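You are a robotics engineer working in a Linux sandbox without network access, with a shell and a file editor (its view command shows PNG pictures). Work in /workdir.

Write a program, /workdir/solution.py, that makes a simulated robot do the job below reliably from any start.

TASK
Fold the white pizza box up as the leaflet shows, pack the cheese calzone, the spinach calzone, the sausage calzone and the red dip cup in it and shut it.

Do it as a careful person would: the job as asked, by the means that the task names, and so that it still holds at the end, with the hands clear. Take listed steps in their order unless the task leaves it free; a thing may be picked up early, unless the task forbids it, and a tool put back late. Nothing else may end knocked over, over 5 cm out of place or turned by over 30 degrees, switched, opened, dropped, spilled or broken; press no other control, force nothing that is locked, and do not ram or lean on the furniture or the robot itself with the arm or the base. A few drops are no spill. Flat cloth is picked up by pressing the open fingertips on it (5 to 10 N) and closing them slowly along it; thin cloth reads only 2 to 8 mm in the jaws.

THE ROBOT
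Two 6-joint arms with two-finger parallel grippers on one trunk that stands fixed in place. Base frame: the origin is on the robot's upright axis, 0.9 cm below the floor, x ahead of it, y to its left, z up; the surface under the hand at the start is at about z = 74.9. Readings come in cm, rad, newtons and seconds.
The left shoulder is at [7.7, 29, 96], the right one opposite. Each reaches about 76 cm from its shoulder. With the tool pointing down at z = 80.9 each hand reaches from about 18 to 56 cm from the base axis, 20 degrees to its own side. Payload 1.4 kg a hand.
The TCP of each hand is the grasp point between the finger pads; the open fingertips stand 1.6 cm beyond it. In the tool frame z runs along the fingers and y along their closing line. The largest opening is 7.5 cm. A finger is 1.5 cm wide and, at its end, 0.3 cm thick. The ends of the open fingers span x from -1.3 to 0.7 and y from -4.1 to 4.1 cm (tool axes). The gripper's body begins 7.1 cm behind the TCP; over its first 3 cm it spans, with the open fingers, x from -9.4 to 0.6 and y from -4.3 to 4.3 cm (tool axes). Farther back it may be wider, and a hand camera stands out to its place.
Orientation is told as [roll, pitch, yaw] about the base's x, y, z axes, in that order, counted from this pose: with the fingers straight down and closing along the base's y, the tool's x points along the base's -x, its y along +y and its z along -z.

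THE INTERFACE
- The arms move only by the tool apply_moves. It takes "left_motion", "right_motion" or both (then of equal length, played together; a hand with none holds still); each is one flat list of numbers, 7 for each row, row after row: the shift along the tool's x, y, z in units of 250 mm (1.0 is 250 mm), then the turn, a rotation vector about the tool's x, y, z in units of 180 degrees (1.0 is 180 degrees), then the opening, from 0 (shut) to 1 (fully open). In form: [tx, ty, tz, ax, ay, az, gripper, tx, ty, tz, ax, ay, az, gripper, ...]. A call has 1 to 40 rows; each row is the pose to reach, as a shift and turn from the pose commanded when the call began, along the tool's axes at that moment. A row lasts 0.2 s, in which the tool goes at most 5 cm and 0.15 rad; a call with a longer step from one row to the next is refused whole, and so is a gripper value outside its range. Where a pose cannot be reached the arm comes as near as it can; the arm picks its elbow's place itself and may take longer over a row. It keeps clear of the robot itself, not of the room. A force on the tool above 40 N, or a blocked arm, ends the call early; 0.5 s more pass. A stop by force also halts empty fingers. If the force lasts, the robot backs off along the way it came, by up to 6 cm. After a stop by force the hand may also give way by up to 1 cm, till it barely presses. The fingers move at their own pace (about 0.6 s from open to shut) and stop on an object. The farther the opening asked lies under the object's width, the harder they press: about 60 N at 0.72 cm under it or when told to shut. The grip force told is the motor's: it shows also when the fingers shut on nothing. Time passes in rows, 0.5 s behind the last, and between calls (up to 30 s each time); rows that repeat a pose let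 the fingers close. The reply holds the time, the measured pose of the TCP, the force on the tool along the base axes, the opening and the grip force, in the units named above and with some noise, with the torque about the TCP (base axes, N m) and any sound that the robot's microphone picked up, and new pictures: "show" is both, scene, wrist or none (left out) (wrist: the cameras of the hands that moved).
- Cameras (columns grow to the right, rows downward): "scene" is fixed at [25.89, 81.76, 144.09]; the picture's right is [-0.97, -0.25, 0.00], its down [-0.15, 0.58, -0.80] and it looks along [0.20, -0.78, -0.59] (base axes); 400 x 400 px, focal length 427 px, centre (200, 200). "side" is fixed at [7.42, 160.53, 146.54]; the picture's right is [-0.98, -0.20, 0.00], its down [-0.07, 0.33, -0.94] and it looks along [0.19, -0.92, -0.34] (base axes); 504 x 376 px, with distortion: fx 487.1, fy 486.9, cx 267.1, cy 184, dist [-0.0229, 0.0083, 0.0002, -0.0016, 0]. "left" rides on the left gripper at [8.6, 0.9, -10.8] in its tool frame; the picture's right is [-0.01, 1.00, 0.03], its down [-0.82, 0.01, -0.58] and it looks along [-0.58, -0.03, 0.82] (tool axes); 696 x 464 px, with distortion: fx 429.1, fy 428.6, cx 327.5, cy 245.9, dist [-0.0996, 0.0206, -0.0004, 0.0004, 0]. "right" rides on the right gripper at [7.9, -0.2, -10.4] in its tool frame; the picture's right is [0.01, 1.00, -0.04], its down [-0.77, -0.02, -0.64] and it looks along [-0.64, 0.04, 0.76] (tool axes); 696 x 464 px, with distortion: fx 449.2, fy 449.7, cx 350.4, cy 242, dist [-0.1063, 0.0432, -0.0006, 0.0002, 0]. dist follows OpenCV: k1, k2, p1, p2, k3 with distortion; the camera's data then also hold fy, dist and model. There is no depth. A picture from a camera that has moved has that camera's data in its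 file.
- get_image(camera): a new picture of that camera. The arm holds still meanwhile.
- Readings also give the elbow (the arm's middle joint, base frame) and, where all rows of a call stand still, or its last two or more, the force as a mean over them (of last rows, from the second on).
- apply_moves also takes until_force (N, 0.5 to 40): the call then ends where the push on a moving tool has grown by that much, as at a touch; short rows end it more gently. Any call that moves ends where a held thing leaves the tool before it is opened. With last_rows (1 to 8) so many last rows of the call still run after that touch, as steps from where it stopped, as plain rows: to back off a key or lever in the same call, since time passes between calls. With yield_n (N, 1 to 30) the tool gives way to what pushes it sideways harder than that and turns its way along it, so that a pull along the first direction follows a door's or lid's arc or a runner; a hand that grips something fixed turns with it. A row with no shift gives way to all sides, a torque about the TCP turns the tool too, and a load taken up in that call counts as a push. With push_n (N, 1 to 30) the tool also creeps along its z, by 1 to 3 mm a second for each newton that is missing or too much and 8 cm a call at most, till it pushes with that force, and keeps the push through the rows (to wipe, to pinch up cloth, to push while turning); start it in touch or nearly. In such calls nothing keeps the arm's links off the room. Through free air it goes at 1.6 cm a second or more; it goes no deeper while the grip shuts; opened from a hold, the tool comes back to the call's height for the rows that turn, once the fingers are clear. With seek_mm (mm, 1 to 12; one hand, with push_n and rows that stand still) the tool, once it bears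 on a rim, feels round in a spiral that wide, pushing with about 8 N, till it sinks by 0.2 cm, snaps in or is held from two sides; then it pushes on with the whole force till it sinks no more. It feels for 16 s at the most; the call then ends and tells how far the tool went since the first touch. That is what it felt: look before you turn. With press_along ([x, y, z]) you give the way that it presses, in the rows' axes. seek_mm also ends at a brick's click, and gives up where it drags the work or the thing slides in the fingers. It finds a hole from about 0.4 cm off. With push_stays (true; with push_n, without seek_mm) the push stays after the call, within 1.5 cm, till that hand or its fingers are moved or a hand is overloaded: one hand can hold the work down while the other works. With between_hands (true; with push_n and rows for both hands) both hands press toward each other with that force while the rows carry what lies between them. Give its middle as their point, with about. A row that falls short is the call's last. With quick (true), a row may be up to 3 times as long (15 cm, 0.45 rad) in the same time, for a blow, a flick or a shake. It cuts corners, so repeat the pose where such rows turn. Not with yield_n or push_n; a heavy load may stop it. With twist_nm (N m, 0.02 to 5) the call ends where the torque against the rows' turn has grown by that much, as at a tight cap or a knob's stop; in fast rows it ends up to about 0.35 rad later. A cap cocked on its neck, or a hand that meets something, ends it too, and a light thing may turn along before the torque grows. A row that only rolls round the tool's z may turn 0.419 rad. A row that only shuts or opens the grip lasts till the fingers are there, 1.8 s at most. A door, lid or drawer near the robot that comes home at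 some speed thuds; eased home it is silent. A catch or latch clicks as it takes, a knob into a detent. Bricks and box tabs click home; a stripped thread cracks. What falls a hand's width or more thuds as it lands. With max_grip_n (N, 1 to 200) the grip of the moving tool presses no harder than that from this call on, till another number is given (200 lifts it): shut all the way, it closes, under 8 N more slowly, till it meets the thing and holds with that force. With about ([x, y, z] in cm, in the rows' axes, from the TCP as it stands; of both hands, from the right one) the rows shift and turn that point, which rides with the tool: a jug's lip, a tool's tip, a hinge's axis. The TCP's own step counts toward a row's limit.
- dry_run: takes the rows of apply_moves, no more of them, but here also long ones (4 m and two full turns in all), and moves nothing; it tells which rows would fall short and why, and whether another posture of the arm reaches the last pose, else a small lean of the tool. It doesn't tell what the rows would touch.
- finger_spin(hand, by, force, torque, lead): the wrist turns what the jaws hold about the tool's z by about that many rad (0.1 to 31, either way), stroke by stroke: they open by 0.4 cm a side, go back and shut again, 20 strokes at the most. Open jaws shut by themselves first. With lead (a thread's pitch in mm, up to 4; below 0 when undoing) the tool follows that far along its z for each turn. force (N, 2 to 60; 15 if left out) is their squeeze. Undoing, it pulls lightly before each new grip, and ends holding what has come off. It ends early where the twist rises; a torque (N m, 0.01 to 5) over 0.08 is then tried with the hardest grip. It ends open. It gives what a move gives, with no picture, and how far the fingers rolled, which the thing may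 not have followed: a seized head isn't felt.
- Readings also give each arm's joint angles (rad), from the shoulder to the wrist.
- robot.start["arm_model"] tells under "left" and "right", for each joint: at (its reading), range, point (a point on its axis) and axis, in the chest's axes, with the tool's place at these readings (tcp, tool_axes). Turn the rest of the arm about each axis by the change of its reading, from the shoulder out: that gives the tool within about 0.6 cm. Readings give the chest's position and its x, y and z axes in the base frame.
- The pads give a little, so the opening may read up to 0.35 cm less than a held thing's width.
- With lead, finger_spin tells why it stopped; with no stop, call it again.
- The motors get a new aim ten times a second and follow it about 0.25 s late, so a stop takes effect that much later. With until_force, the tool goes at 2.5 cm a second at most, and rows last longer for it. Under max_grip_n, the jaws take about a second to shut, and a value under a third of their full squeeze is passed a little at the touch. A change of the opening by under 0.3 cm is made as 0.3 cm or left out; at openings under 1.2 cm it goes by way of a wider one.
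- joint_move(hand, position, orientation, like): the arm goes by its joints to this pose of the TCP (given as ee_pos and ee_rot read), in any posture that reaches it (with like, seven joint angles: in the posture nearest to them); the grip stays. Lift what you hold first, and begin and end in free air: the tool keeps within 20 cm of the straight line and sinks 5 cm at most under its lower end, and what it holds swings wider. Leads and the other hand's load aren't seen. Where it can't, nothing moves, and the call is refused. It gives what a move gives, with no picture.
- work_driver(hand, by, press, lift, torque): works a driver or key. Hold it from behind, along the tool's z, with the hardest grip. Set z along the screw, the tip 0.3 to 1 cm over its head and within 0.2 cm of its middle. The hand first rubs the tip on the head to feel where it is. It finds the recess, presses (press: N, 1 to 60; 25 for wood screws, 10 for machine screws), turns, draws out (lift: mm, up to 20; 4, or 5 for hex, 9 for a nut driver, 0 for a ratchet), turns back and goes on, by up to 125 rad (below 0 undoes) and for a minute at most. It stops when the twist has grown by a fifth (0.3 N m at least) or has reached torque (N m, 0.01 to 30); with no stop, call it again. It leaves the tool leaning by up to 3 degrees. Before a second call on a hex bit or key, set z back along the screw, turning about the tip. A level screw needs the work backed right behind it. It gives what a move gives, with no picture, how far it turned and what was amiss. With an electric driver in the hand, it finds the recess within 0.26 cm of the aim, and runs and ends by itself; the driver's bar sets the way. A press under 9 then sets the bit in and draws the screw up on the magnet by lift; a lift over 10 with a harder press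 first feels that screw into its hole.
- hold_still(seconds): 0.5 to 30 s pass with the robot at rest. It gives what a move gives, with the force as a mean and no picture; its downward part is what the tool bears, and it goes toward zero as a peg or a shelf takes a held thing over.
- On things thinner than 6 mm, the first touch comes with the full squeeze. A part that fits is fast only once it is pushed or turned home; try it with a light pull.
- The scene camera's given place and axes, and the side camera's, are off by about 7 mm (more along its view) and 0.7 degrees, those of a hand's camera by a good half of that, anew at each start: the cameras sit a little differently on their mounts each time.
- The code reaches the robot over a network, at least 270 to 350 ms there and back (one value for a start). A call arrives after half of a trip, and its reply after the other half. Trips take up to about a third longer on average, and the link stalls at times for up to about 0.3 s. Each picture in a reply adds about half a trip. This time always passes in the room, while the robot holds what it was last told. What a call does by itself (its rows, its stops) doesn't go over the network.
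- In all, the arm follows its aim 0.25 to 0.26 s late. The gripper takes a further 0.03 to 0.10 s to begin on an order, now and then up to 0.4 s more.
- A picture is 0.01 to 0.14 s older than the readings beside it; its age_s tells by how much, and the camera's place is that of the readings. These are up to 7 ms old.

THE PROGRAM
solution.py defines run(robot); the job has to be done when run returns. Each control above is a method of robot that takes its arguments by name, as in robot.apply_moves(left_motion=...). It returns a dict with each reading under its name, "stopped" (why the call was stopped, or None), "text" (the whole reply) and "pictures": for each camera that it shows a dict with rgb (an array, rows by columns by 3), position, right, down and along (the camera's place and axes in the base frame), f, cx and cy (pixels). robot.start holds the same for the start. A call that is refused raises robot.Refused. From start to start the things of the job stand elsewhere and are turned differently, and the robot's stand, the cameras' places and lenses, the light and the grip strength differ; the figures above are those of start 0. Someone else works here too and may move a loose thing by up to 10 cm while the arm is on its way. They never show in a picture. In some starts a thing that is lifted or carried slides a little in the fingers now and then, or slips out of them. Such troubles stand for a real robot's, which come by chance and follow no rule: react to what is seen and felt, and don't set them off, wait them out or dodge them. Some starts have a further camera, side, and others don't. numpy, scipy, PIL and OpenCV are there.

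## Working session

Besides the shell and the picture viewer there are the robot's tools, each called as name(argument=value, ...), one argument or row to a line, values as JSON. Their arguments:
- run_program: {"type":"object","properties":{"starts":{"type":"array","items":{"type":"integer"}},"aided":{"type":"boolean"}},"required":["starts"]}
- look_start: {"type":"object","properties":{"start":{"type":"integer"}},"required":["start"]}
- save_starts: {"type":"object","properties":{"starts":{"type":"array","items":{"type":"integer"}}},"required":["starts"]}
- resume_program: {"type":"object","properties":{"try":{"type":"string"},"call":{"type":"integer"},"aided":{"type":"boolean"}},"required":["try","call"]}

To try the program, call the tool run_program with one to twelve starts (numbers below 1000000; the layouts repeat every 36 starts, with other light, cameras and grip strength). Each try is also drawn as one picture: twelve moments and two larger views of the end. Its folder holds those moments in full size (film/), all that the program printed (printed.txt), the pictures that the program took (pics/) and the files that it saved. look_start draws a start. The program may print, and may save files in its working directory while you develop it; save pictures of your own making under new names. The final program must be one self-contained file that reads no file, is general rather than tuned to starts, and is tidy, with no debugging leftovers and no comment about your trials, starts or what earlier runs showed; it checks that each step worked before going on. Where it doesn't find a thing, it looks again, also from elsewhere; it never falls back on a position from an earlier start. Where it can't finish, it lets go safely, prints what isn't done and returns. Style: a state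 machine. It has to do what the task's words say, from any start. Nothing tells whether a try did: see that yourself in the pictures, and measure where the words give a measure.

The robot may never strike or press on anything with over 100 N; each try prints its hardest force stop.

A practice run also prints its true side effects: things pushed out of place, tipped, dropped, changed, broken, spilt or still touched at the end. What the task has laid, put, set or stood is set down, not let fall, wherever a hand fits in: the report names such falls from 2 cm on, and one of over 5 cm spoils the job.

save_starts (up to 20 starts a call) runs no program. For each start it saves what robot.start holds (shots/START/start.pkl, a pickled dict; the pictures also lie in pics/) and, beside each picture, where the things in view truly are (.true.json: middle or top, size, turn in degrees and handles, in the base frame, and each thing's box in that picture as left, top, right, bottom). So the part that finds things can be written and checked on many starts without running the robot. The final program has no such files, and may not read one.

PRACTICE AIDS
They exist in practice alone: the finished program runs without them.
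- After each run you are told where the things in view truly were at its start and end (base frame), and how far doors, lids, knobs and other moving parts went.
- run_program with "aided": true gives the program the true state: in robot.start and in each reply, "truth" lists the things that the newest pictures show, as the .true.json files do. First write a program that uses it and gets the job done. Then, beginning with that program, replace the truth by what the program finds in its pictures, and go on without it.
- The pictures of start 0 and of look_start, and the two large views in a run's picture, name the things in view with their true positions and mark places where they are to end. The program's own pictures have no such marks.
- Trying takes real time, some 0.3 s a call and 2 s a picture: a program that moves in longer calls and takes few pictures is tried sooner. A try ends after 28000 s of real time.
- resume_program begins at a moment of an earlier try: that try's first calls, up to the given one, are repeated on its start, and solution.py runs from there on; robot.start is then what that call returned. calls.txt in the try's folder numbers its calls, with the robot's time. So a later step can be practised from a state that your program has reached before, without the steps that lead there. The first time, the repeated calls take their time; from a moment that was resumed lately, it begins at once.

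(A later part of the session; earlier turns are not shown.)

```bash
cd /workdir && cat tools/mock.py tools/lg.py tmp/v.py tools/util.py; ls runs | tail -5; ls runs/$(ls runs | tail -1); cat shots/18/pics/*scene.true.json | head -c 1500
```

```text
"""Kinematic stand-in for smoke tests: python3 tools/mock.py START"""
import sys; sys.path.insert(0,'/workdir/tools')
from util import *
import os
os.chdir('/workdir/tmp')
G={}; exec(compile(open('/workdir/solution.py').read(),'solution.py','exec'),G)
frame,rot,inv,pose_of,rpy_of=[G[k] for k in 'frame rot inv pose_of rpy_of'.split()]
G['MOCK']=True
def _find(W,*a,**k):
    if W.B[0,3]==0: W.box.B=frame(G['rz'](np.radians(W.b['yaw'])),W.b['centre'])
def _measure(W,name,lo,hi,shots=None): W.ang[name]=(lo+hi)/2+5; return W.ang[name]
G['Cell'].find_box=_find; G['Cell'].study=lambda *a:True; G['Cell'].measure=_measure; G['tool_offset']=lambda s:np.eye(4)
_a=G['Arm'].aims; G['Arm'].aims=lambda s,Q,push=(0,0,0),spot=None:_a(s,Q)
_l=G['Dev'].load
def _load(W):
    _l(W)
    for A in W.arms.values(): A.restart()
G['Dev'].load=_load
class Mock:
    class Refused(Exception): pass
    def __init__(s,i):
        if ':' in i:
            import glob; r,n=i.split(':'); s.start=dict([e for e in loadlog(glob.glob(f'/workdir/runs/{r}*')[0]) if e['n']==int(n)][-1]['out']); o=start(18); s.start['pictures']=o['pictures']; s.start['arm_model']=o['arm_model']
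        else: o=s.start=start(int(i)); s.start['truth']=list(truth(int(i)).values())
        s.T={h:pose_of(s.start[h+'_ee_pos'],s.start[h+'_ee_rot']) for h in('left','right')}; s.w={h:7.5 for h in s.T}
        s.M={}
        for h in s.T:
            p=s.start['pictures'][h]; s.M[h]=inv(pose_of(o[h+'_ee_pos'],o[h+'_ee_rot']))@frame(np.array([p['right'],p['down'],p['along']]).T,p['position'])
        s.ch={h:G['Chain'](h,s.start['arm_model'][h]) for h in s.T}; s.q={h:s.ch[h].ik(s.T[h])[0] for h in s.T}; s.cmd=dict(s.T); s.t=0
    def reply(s,cams=()):
        o=dict(stopped=None,text='',truth=s.start['truth'],pictures={},clock=s.t)
        for h,T in s.T.items():
            o.update({h+'_ee_pos':T[:3,3].tolist(),h+'_ee_rot':rpy_of(T).tolist(),h+'_grip_width':s.w[h],h+'_gripper_force':10.,h+'_contact_force':[0,0,0]})
        for c in cams:
            p=dict(s.start['pictures'][c])
            if c in s.T: C=s.T[c]@s.M[c]; p.update(position=C[:3,3],right=C[:3,0],down=C[:3,1],along=C[:3,2])
            o['pictures'][c]=p
        return o
    def apply_moves(s,show='none',**kw):
        hs=[h for h in s.T if h+'_motion' in kw]
        for h in hs:
            R=np.array(kw[h+'_motion']).reshape(-1,7); assert len(R)<=40 and 0<=R[:,6].min() and R[:,6].max()<=1, R[:,6]; last=np.eye(4)
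            for r in R:
                D=frame(rot(r[3:6]*np.pi),r[:3]*25); d,a=G['apart'](D,last); last=D
                if d>5.001 or a>.1501: raise s.Refused('step')
                q=s.ch[h].ik(s.cmd[h]@D)[0]; dead=G['Arm'].DEAD+.00055*np.abs(s.ch[h].jacobian(q)[2]); q=q+G['Arm'].SAG; s.q[h]=np.clip(s.q[h],q-dead,q+dead)
            s.cmd[h]=s.cmd[h]@D; s.T[h]=s.ch[h].fk(s.q[h]); s.w[h]=R[-1,6]*7.5
        s.t+=len(R)*.2+.9
        return s.reply(hs*(show in('wrist','both'))+['scene']*(show in('scene','both')))
    def get_image(s,camera): return s.reply([camera])
    def hold_still(s,seconds): return s.reply()
if __name__=='__main__':
    for i in sys.argv[1:]: G['run'](Mock(i))
"""python3 tools/lg.py RUN a b [thing or part ...]"""
import pickle,glob,sys,numpy as np
d=glob.glob(f'/workdir/runs/{sys.argv[1]}*')[0]; L=pickle.load(open(d+'/log.pkl','rb'))
for e in L[1:]:
    if not int(sys.argv[2])<=e['n']<=int(sys.argv[3]): continue
    o=e['out']; T={t['name'].replace('white pizza box ',''):t for t in o.get('truth',[])}
    def f(n0):
        n=n0.strip('@')
        t=T.get(n) or next((v for k,v in T.items() if n in k),None)
        return '-' if not t else (f"{t['now']}@{t['centre'][1:]}" if '@' in n0 else t['now']) if 'now' in t else f"{t['centre']}/{t['yaw']:.0f}/{t.get('tilt')}"
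    for h in [k[:-7] for k in e['kw'] if 'motion' in k]:
        print(e['n'],h[0],len(e['kw'][h+'_motion'])//7,np.round(o[h+'_ee_pos'],1),np.round(o[h+'_contact_force']),o[h+'_grip_width'],*map(f,sys.argv[4:]),(o['stopped'] or '')[:50])
import sys; sys.path.insert(0,'/workdir/tools')
from util import *; from mont import mont
d=glob.glob(f'/workdir/runs/{sys.argv[1]}*')[0]; L=loadlog(d); cam=sys.argv[2]; ns=[int(a) for a in sys.argv[5:]]
ims=[];lab=[]
for e in L:
    if e['n'] in ns or (len(ns)==2 and ns[0]<=e['n']<=ns[1]):
        for c,p in e['out']['pictures'].items():
            if c[0] in cam: ims.append(p['rgb'][:,:,::-1].copy()); lab.append(f"{e['n']} {c}")
mont(ims,'/workdir/tmp/a.png',int(sys.argv[3]),float(sys.argv[4]),lab)
import json,glob,pickle,numpy as np,cv2
np.set_printoptions(precision=3,suppress=True,linewidth=200)
def truth(i):
    T={}
    for f in glob.glob(f'/workdir/shots/{i}/pics/*.true.json'):
        for t in json.load(open(f))['things']: T[t['name']]=t
    return T
def start(i): return pickle.load(open(f'/workdir/shots/{i}/start.pkl','rb'))
def loadpic(f):
    c=json.load(open(f[:-4]+'.json'))
    for k in ('position','right','down','along','dist'):
        if k in c: c[k]=np.array(c[k],float)
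    c['rgb']=cv2.imread(f)[:,:,::-1].copy()
    return c
def proj(c,P):
    P=np.asarray(P,float)-c['position']
    z=P@c['along']; x=P@c['right']/z; y=P@c['down']/z
    if 'dist' in c:
        k1,k2,p1,p2,k3=c['dist']; r=x*x+y*y; s=1+k1*r+k2*r*r+k3*r**3
        x,y=x*s+2*p1*x*y+p2*(r+2*x*x),y*s+p1*(r+2*y*y)+2*p2*x*y
    return np.stack([c['f']*x+c['cx'],c.get('fy',c['f'])*y+c['cy']],-1)
def Rz(a): return np.array([[np.cos(a),-np.sin(a),0],[np.sin(a),np.cos(a),0],[0,0,1]])
def rect(c,centre,yaw,s=20,xr=(-20,20),yr=(-26,45)):
    X,Y=np.meshgrid(np.arange(xr[0],xr[1],1/s),np.arange(yr[0],yr[1],1/s),indexing='ij')
    P=np.stack([X,Y,0*X],-1)@Rz(yaw).T+centre
    uv=proj(c,P).astype(np.float32)
    return cv2.remap(c['rgb'][:,:,::-1].copy(),uv[...,0]-0.5,uv[...,1]-0.5,cv2.INTER_CUBIC)
def loadlog(d):
    L=pickle.load(open(d+'/log.pkl','rb'))
    for e in L:
        for p in e['out']['pictures'].values():
            p['rgb']=cv2.imdecode(p.pop('png'),1)[:,:,::-1].copy()
    return L
def lastrun(k=1):
    return sorted(glob.glob('/workdir/runs/*'),key=lambda s:int(s.split('/')[-1].split('_')[0]))[-k]
066_start57
067_start37
067_start43
067_start57
067_start65
calls.txt
film
film.png
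log.pkl
pics
printed.txt
solution.py
{"time_s": 0.0, "things": [{"name": "white pizza box", "centre": [39.9, 17.2, 74.6], "size": [20.3, 21.3, 0.3], "yaw": 179.0, "tilt": 0, "foot_top_z": [74.4, 74.7], "box": [154, 179, 251, 241]}, {"name": "cheese calzone", "centre": [41.4, 52.7, 75.5], "size": [10.8, 5.3, 2.1], "yaw": -9.0, "tilt": 0, "foot_top_z": [74.4, 76.5], "box": [147, 298, 200, 328]}, {"name": "white pizza box inside", "top": [39.9, 17.0, 74.7], "size": [17.6, 17.6], "yaw": 179.0}, {"name": "spinach calzone", "centre": [53.3, 48.8, 75.5], "size": [10.8, 5.3, 2.1], "yaw": 56.0, "tilt": 0, "foot_top_z": [74.4, 76.5], "box": [88, 273, 135, 308]}, {"name": "sausage calzone", "centre": [35.0, -42.9, 75.5], "size": [10.8, 5.3, 2.1], "yaw": 136.0, "tilt": 0, "foot_top_z": [74.4, 76.5], "box": [231, 92, 257, 108]}, {"name": "red dip cup", "centre": [29.2, -29.8, 75.7], "size": [5.6, 5.6, 2.6], "yaw": 164.0, "tilt": 0, "foot_top_z": [74.4, 77.0], "box": [253, 109, 271, 123]}, {"name": "white pizza box right front ear", "centre": [27.4, 30.8, 74.6], "handles": [[27.9, 33.0, 74.6]], "moves": "turns", "axis": [1.0, -0.02, 0.0], "pivot": [27.3, 27.8, 74.6], "now": -0.0, "shut_open": [90.0, 0.0], "box": [238, 240, 262, 260]}, {"name": "white pizza box right side", "centre": [27.1, 17.5, 74.6], "moves": "turns", "axis": [0.02, 1.0, 0.0], "pivot": [29.8, 17.4, 74.6], "now": 0.0, "shut_open": [90.0, 0.0], "box": [240, 188, 271, 243]}, {"name": "white pizza box front wall", "centre": [40.2, 30.5, 74.6], "moves": "turns",
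```

View /workdir/tmp/lay.png

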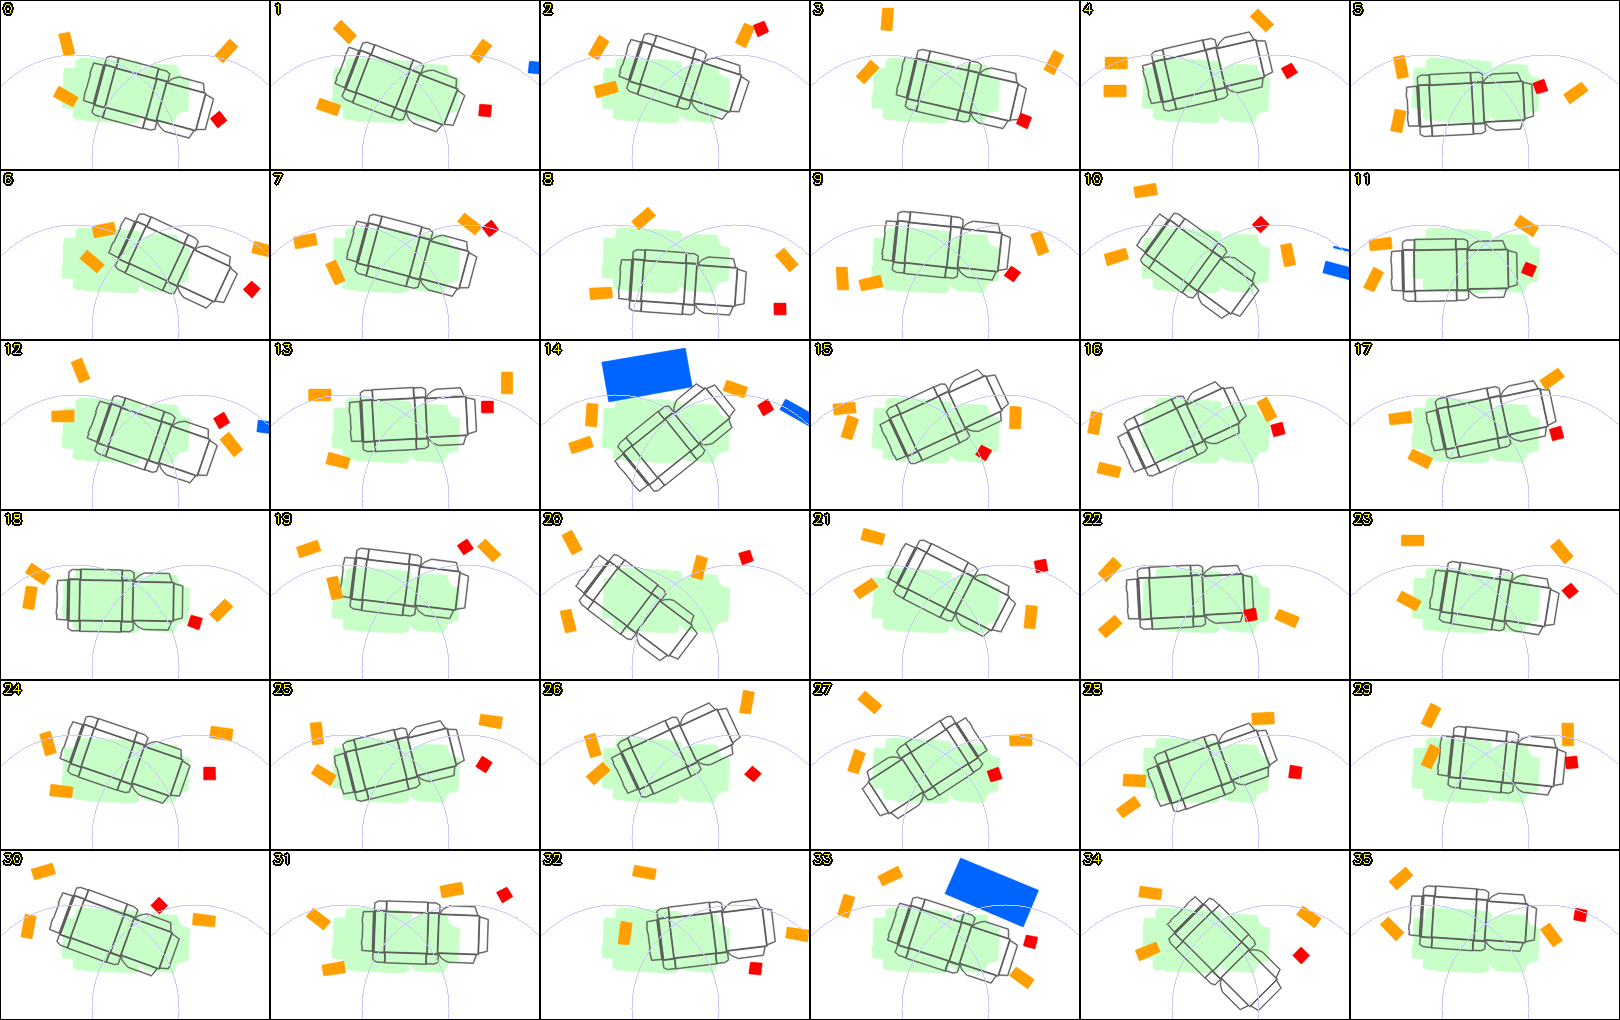

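View /workdir/runs/067_start65/film.png

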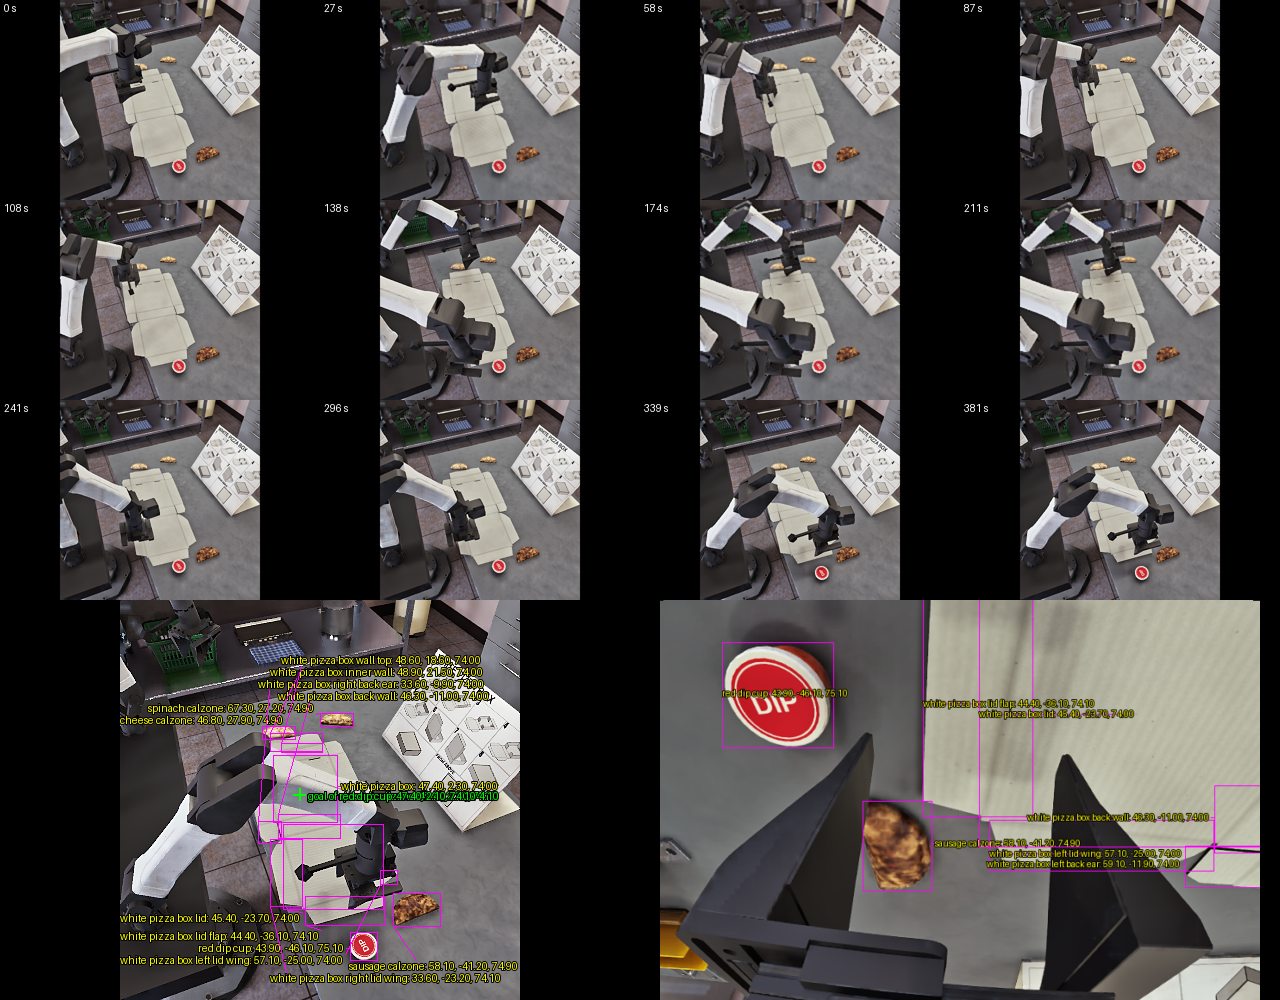

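```bash
cd /workdir && cat tmp/sv.py tmp/s3.py tmp/s4.py; for r in 056 057 060 061 062; do echo == $r; cut -c1-260 runs/${r}*/printed.txt | head -30; done
```

```text
"""Survey data: survey(dir) -> W, shots, truth"""
import sys,glob,pickle,base64,os; sys.path.insert(0,'/workdir/tools')
from util import loadlog; from mont import mont
for m in os.environ.get('MODS','kin cam box solid see arm cell dev').split(): exec(open(f'/workdir/dev/{m}.py').read())
np.set_printoptions(precision=2,suppress=True,linewidth=170)
def survey(d):
    global BLOB,BLOB_N
    L=loadlog(d); f=sorted(glob.glob(d+'/state*.pkl'))[0]; n=int(f.split('state')[-1][:-4])
    class R: start=L[0]['out']
    BLOB=base64.b64encode(open(f,'rb').read()); BLOB_N=n
    W=Dev(R()); W.load(); shots=[]
    for e in L[:n+1]:
        W.take(e['out']); shots+=W.fresh
    return W,shots
DS=[d for d in sorted(glob.glob('/workdir/runs/064_*')) if glob.glob(d+'/state*.pkl')]
import os; os.environ['MODS']='kin cam box solid see arm cell things dev'
exec(open('/workdir/tmp/sv.py').read())
import time
ims=[];lab=[]
for d in DS:
    W,shots=survey(d); t0=time.time()
    if d.endswith('70'): W.box.B=frame(rz(W.b['yaw']*DEG),W.b['centre'])
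    blank=[(T,a-.8,b+.8) for T,a,b in box_blocks(W.B,W.ang).values()]
    maps=[Map(s,W.table,blank) for s in shots]; near,left,foot=find_edges(maps,W.B[:2,3]); t1=time.time()
    acc=sum(m.colour*m.shown[...,None] for m in maps)/(sum(m.shown for m in maps)+1e-6)[...,None]; im=np.clip(np.exp(acc)-15,0,255).astype(np.uint8)[...,::-1].copy()
    px=lambda p:tuple(int(v) for v in (p[:2]-Map.LOW)/Map.STEP)
    for T,a,b in((near,-99,99),(left,-99,99),(foot,-21,21)): cv2.line(im,px(apply(T,(0,a,0))),px(apply(T,(0,b,0))),(0,255,0),1)
    leaf=(shift(0,0,W.table)@foot,(0,-22,0),(20,22,27)); out={}
    for s in shots:
        for f in Map(s,W.table,[leaf]).food():
            n,(T,_,_)=min(W.tthings.items(),key=lambda t:np.linalg.norm(t[1][0][:2,3]-f.place)); e=np.linalg.norm(T[:2,3]-f.place)
            out.setdefault(n if e<3 and f.kind in n else 'FALSE',[]).append(f'{s.camera[0]}{e:.1f}/{f.doubt:.1f}/{wrap(f.yaw-np.arctan2(T[1,0],T[0,0]))/DEG*(f.kind!="cup"):.0f}/{f.score:.2f}'+(f'{f.kind}{f.place.round()}' if e>3 or f.kind not in n else ''))
            cv2.circle(im,px(f.place),2,(255,0,0),-1)
    print(d[-2:],round(t1-t0,1),round(time.time()-t1,1),[round(np.arctan2(T[1,0],T[0,0])/DEG) for T in (near,foot)],apply(foot,(9.65,0,0)).round(1)[:2],apply(inv(near),foot[:3,3])[0].round(1),apply(inv(left),foot[:3,3])[0].round(1))
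    for n,v in out.items(): print('   ',n[:7],*v)
    ims.append(im.transpose(1,0,2)[::-1,::-1].copy()); lab.append(d[-2:])
mont(ims,'/workdir/tmp/a.png',3,1,lab)
import os; os.environ['MODS']='kin cam box solid see arm cell things dev'
exec(open('/workdir/tmp/sv.py').read())
data=[]
for d in DS[:-1]:
    W,shots=survey(d); data+=[(Map(s,W.table,[]),dict(W.tthings),s.camera,d[-2:]) for s in shots[1:]]
for PP,OFFS in (((.7,.8),((-0.9, 0.4), (-0.3, 0.6), (0.3, -0.5), (0.6, -0.5))),((.7,.8),((-0.7, 0.4), (-0.15, 0.6), (0.45, -0.5), (0.8, -0.5))),((.85,.7),((-0.7, 0.4), (-0.2, 0.6), (0.4, -0.5), (0.8, -0.5))),((.6,.7),((-0.6, 0.5), (-0.1, 0.5), (0.55, -0.5), (0.9, -0.5)))):
    E=[];F=[];seen=set()
    for m,tt,c,d in data:
        for f in m.food():
            n,(T,_,_)=min(tt.items(),key=lambda t:np.linalg.norm(t[1][0][:2,3]-f.place)); e=np.linalg.norm(T[:2,3]-f.place)
            if e>3 or f.kind not in n: F.append(f'{d}{c[0]}{f.kind}{f.place.round()}{f.score:.2f}'); continue
            seen.add((d,n))
            if f.kind!='cup': E.append((*apply(inv(T),np.r_[f.place,0])[:2],wrap(f.yaw-np.arctan2(T[1,0],T[0,0]))/DEG,f.score,f.doubt))
    E=np.array(E); g=E[:,4]<.6; print(PP,len(E),len(seen),E[g].mean(0),E[g].std(0),E[~g].std(0),F)
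== 056
[269] sq 4.5 [ -6.9 -10.2   6.2] front=90 inner=121 rim=50 side+=88 | l [  5.1 -10.3   2.7] F[8. 1. 2.] w1.31 | 41.5 15.7 176.0 
[270] press [ -6.8 -10.2   5.7] front=90 inner=115 rim=56 side+=88 | l [  5.2 -10.3   2.3] F[ 3. -0. 22.] w1.31 | 41.5 15.7 176.0 
[271] slide 2 [ -5.7 -10.1   5.5] front=90 inner=115 rim=63 side+=88 | l [  6.2 -10.4   1.7] F[-15.   1.  21.] w1.03 | 41.2 15.7 177.0 
   ## heard: click, click
[272] slide -2 [ -6.3 -10.1   5.4] front=90 inner=98 rim=82 side+=89 | l [  5.8 -10.5   2.5] F[12.  1. 24.] w1.03 | 41.2 15.7 176.0 
[273] slide -2 [ -6.6 -10.2   5.3] front=90 inner=94 rim=86 side+=89 | l [  5.8 -10.6   3.6] F[13.  1. 25.] w1.03 | 41.3 15.7 176.0 
[274] slide 2 [ -5.2 -10.2   5.2] front=90 inner=94 rim=87 side+=89 | l [  7.1 -10.4   3.2] F[-16.   1.  22.] w1.03 | 40.8 15.8 178.0 
[276] open [ -5.6 -10.2   5.9] front=90 inner=94 rim=85 side+=89 | l [  6.8 -10.4   3.7] F[-3. -1.  1.] w5.01 | 40.8 15.8 178.0 
[278] up [ -5.7 -10.2  13.2] front=90 inner=94 rim=85 side+=89 | l [  6.7 -10.4  11. ] F[ 0. -0. -3.] w5.04 | 40.8 15.8 178.0 
dump 278
calls 278 cpu 0.1
== 057
[291] pinch wing+ r (0, 1, 0, 36) 0.4 i[-2.6 27.5  0.4] w4.26 g5 o-0.4 3.82 peak 0.0 be+=81 be-=81 fe+=90 rim=85 side+=89 | 40.9 15.9 179.0 
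[301] pinch wing+ r (0, 1, 0, 36) 0.4 i[-2.5 27.6  0.3] w4.28 g8 o-0.3 4.0 peak 35.5 be+=81 be-=81 fe+=90 rim=85 side+=89 wing+=11(17) | 41.1 16.0 179.0 
[324] sweep wing+ l (20, -1, -6, -10, -10) [-6. 23.] 0.6  27:16 38:27 45:33 51:39 56:46 64:54 73:63 90:82 111/1.3:109 144/1.4:135 168/1.3:162 x1.5 rest 91; be+=81 be-=81 side+=89 side-=89(86) wing+=91 | 41.1 16.0 179.0 
dump 324
[336] pinch wing- r (10, -1, 0, 36) 0.4 i[ -2.8 -27.8  -0.1] w4.09 g2 o-0.9 3.75 peak 0.0 be+=81 be-=81 front=90 rim=85 side-=89 wing+=91 | 40.6 16.1 177.0 
[346] pinch wing- r (0, -1, 0, 36) 0.4 i[ -2.7 -27.5  -0.2] w4.23 g7 o-1.0 4.07 peak 37.3 be+=81 be-=81 front=90 rim=85 side-=89 wing+=91 wing-=14 | 40.2 16.1 175.0 
[370] sweep wing- r (20, 1, -6, -10, -10) [ 1. 30.] 0.6  30:28 43:40 53:50 63:59 71:67 79:74 89:81 92:83 101:89 122:107 158/0.5:142 175/0.9:171 x2.2 rest 95; be+=81 be-=81 side+=89 side-=89 wing+=91 wing-=96 | 40.4 15.6 175.0 
dump 370
[381] pinch flap r (0, -1, -4, 46) 0.3 i[-2.7 -3.8  0. ] w4.35 g7 o-0.5 3.84 peak 47.5 be+=81 be-=81 flap=21 front=90 rim=85 side+=89 wing+=91 wing-=96 | 40.5 16.3 175.0 
[402] sweep flap r (0, -1, 0, -20, -20) [-0. 18.] 0.9  42:39 55:52 65:62 74:69 82:74 100:90 120:109 142:131 162:154 x0.0 rest 75; be+=81 be-=81 flap=85(75) inner=94 side+=89 side-=89 wing+=91 wing-=96 | 40.5 16.3 175.0 
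dump 402
calls 402 cpu 8.9
== 060
[418] ear back ear+ l 15 0.7  97:93,89 126:123,89 152:150,89 167:164,89 x0.0 side 89.0 be+=94 be-=81 flap=85(75) rim=85 side+=89(92) side-=89 wing+=91 wing-=96 | 40.8 16.6 175.0 
[433] ear back ear- l 30 0.7  96:98,89 123:131,89 150:160,89 163:172,89 x0.0 side 88.9 be+=94 be-=99(101) flap=85(75) fe-=90 side+=89(92) side-=89 wing+=91 wing-=96 | 41.0 16.8 176.0 
dump 433
[448] pack red dip cup r (0, 0, -20, 0, 0) ((3.1, 5.5, 180), 315) 1.0 w5.47 g2.4 z0.3 w5.47 [1.7 5.1 1. ] | 41.0 16.8 176.0 
[461] pack sausage calzone r (180, 0, -30, 0, 0) ((5.1, -3.1, 90), 0) 0.6 w4.76 g3.9 z0.5 w4.76 [ 3.7 -3.3  0.8] | 41.0 16.8 176.0 
[472] pack cheese calzone l (0, 0, 0, 0, 1.5) ((-5.1, 3.3, 270), 0) 0.8 w4.58 g5.3 z0.2 w4.58 [-6.2  3.5  0.8] | 41.0 16.8 176.0 
  File "solution.py", line 1442, in main
    try: pack(W, name, spots)
  File "solution.py", line 1393, in pack
    A.line(P[1], step=1); A.go(P[2], show='wrist'); A.settle(.4); log += f' w{A.width}'
  File "solution.py", line 826, in line
    return self.send(self.aims(Q, push, spot), **options)
  File "solution.py", line 811, in send
    raise Fault(f"{self.name} arm: " + (reply["stopped"] or reply["text"].split("out of reach")[1][:150]))
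<run_path>.Fault: left arm: stopped in row 4 (left hand): the held thing left the tool; the commanded pose is now the measured one
calls 482 cpu 3.7
== 061
[446] pack red dip cup r (0, 0, -20, 0, 0) ((3.1, 5.5, 180), 315) 1.0 w5.36 g6.3 z0.3 w5.36 [1.7 5.1 1. ] | 41.0 16.8 176.0 
[463] pack sausage calzone r (180, 0, -30, 0, 0) ((5.1, -3.1, 90), 0) 0.6 w4.67 g5.8 z0.5 w4.67 [ 3.5 -3.3  0.8] | 41.0 16.8 176.0 
[475] pack cheese calzone l (0, 0, 0, 0, 1.5) ((-5.1, 3.3, 270), 0) 0.8 w4.6 g5.5 z0.2 w4.6 [-6.6  3.1  0.8] | 41.0 16.8 176.0 
dump 475
[480] held ('front', 0, 1, 0) 0.92 [39.7  7.6] be+=94 be-=98(102) front=90 fe+=90 fe-=90 inner=96 rim=85 side+=89(92) side-=89 | l [ 0.4 -9.9  3.1] F[ 6. -2.  0.] w0.92 | 41.1 7.2 178.0 
[490] raise r ('+', 29, 1, -20, 10) 0.7 w0.28 g8.3 0.0,6.1 0.0,7.8 0.0,8.0 be+=94 flap=85 lid=-4 wing+=89 | 40.9 7.1 178.0 
dump 490
dump 498
[504] shut r (0, -1, 0, 13) 0.9  60:0,12,85,89,96,94 90:0,12,85,89,96,94 120:0,18,85,89,96,94 140:0,44,85,89,96,94 155:91,59,86,89,96,94 165:91,70,86,89,96,94 170:91,74,86,89,96,94 175:91,76,86,89,96,94 180:91,76,85,89,96,94 183:91,77,84,89,96,94 | r [ 0.7 -2.
  File "solution.py", line 1449, in main
    raise_lid(W); W.dump(); shut(W)
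  File "solution.py", line 1434, in shut
    W.say(f'shut {A.name[0]} {k} {v:.1f} {log}', A, only=[]); lift_off(A, 8); W.ang.update(back=90, lid=90); W.park(A, show='both'); W.call('hold_still', seconds=10); W.snap('scene'); W.say('end')
  File "solution.py", line 1135, in lift_off
    A.accept(); A.line([A.pose()] * 2 + [shift(0, 0, up) @ A.pose()])
  File "solution.py", line 825, in line
    raise Fault(f"{self.name} arm: the way is out of its range {Q[room.argmin()].round(2)}")
<run_path>.Fault: right arm: the way is out of its range [ 0.74  1.04  0.51  1.32 -0.2   0.81]
calls 504 cpu 2.9
== 062
[499] down back=91 flap=86 front=90 inner=97 lid=73 wing+=89 wing-=96 | r [-0.2 -1.1  8.7] F[5. 5. 0.] w0.0 | 41.4 8.5 179.0 
[502] tuck 0 back=89 flap=103 front=90 inner=97 lid=78 wing+=89 wing-=96 | l [  0.8 -10.9   6.3] F[-5. -3. -3.] w0.0 | 41.4 8.5 179.0 
[503] tuck -0.7 back=88 flap=114 front=90 inner=97 lid=79 wing+=89 wing-=96 | l [  0.8 -10.1   6.3] F[-5. -4. -1.] w0.0 | 41.4 8.5 179.0 
[504] tuck -1.4 back=87 flap=121 front=90 inner=97 lid=80 wing+=89 wing-=96 | l [ 0.8 -9.5  6.4] F[-2. -2. -2.] w0.0 | 41.4 8.5 179.0 
[505] off back=87 flap=86 front=90 inner=97 lid=80 wing+=89 wing-=96 | 41.4 8.5 179.0 
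dump 505
[506] lid 172 back=87 flap=86 front=90 inner=97 lid=80 wing+=89 wing-=96 | r [-0.1 -0.7  7.9] F[5. 6. 7.] w0.0 | 41.4 8.5 179.0 
[507] lid 176 back=91 flap=90 front=90 inner=97 lid=76 wing+=89 wing-=96 | r [-0.5 -1.4  7.9] F[ 6.  9. 10.] w0.0 | 41.8 8.9 -180.0 
[508] lid 180 back=91 flap=89 front=90 inner=97 lid=76 wing+=89 wing-=96 | r [-1.1 -2.   7.8] F[ 5.  7. 12.] w0.0 | 42.4 9.4 -179.0 
[509] lid 184 back=91 flap=88 front=90 inner=97 lid=76 wing+=89 wing-=96 | r [-1.  -2.1  7.7] F[ 3.  5. 16.] w0.0 | 42.4 9.4 -179.0 
[510] press back=90 flap=88 front=90 inner=97 lid=76 wing+=89 wing-=96 | r [-0.8 -2.   7.5] F[-0.  1. 22.] w0.0 | 42.4 9.4 -179.0 
[511] up back=84 flap=86 front=90 inner=97 lid=62 wing+=89 wing-=96 | 42.4 9.4 -179.0 
[514] end back=84 flap=86 front=90 inner=97 lid=62 wing+=89 wing-=96 | 42.4 9.4 -179.0 
calls 514 cpu 0.7
```

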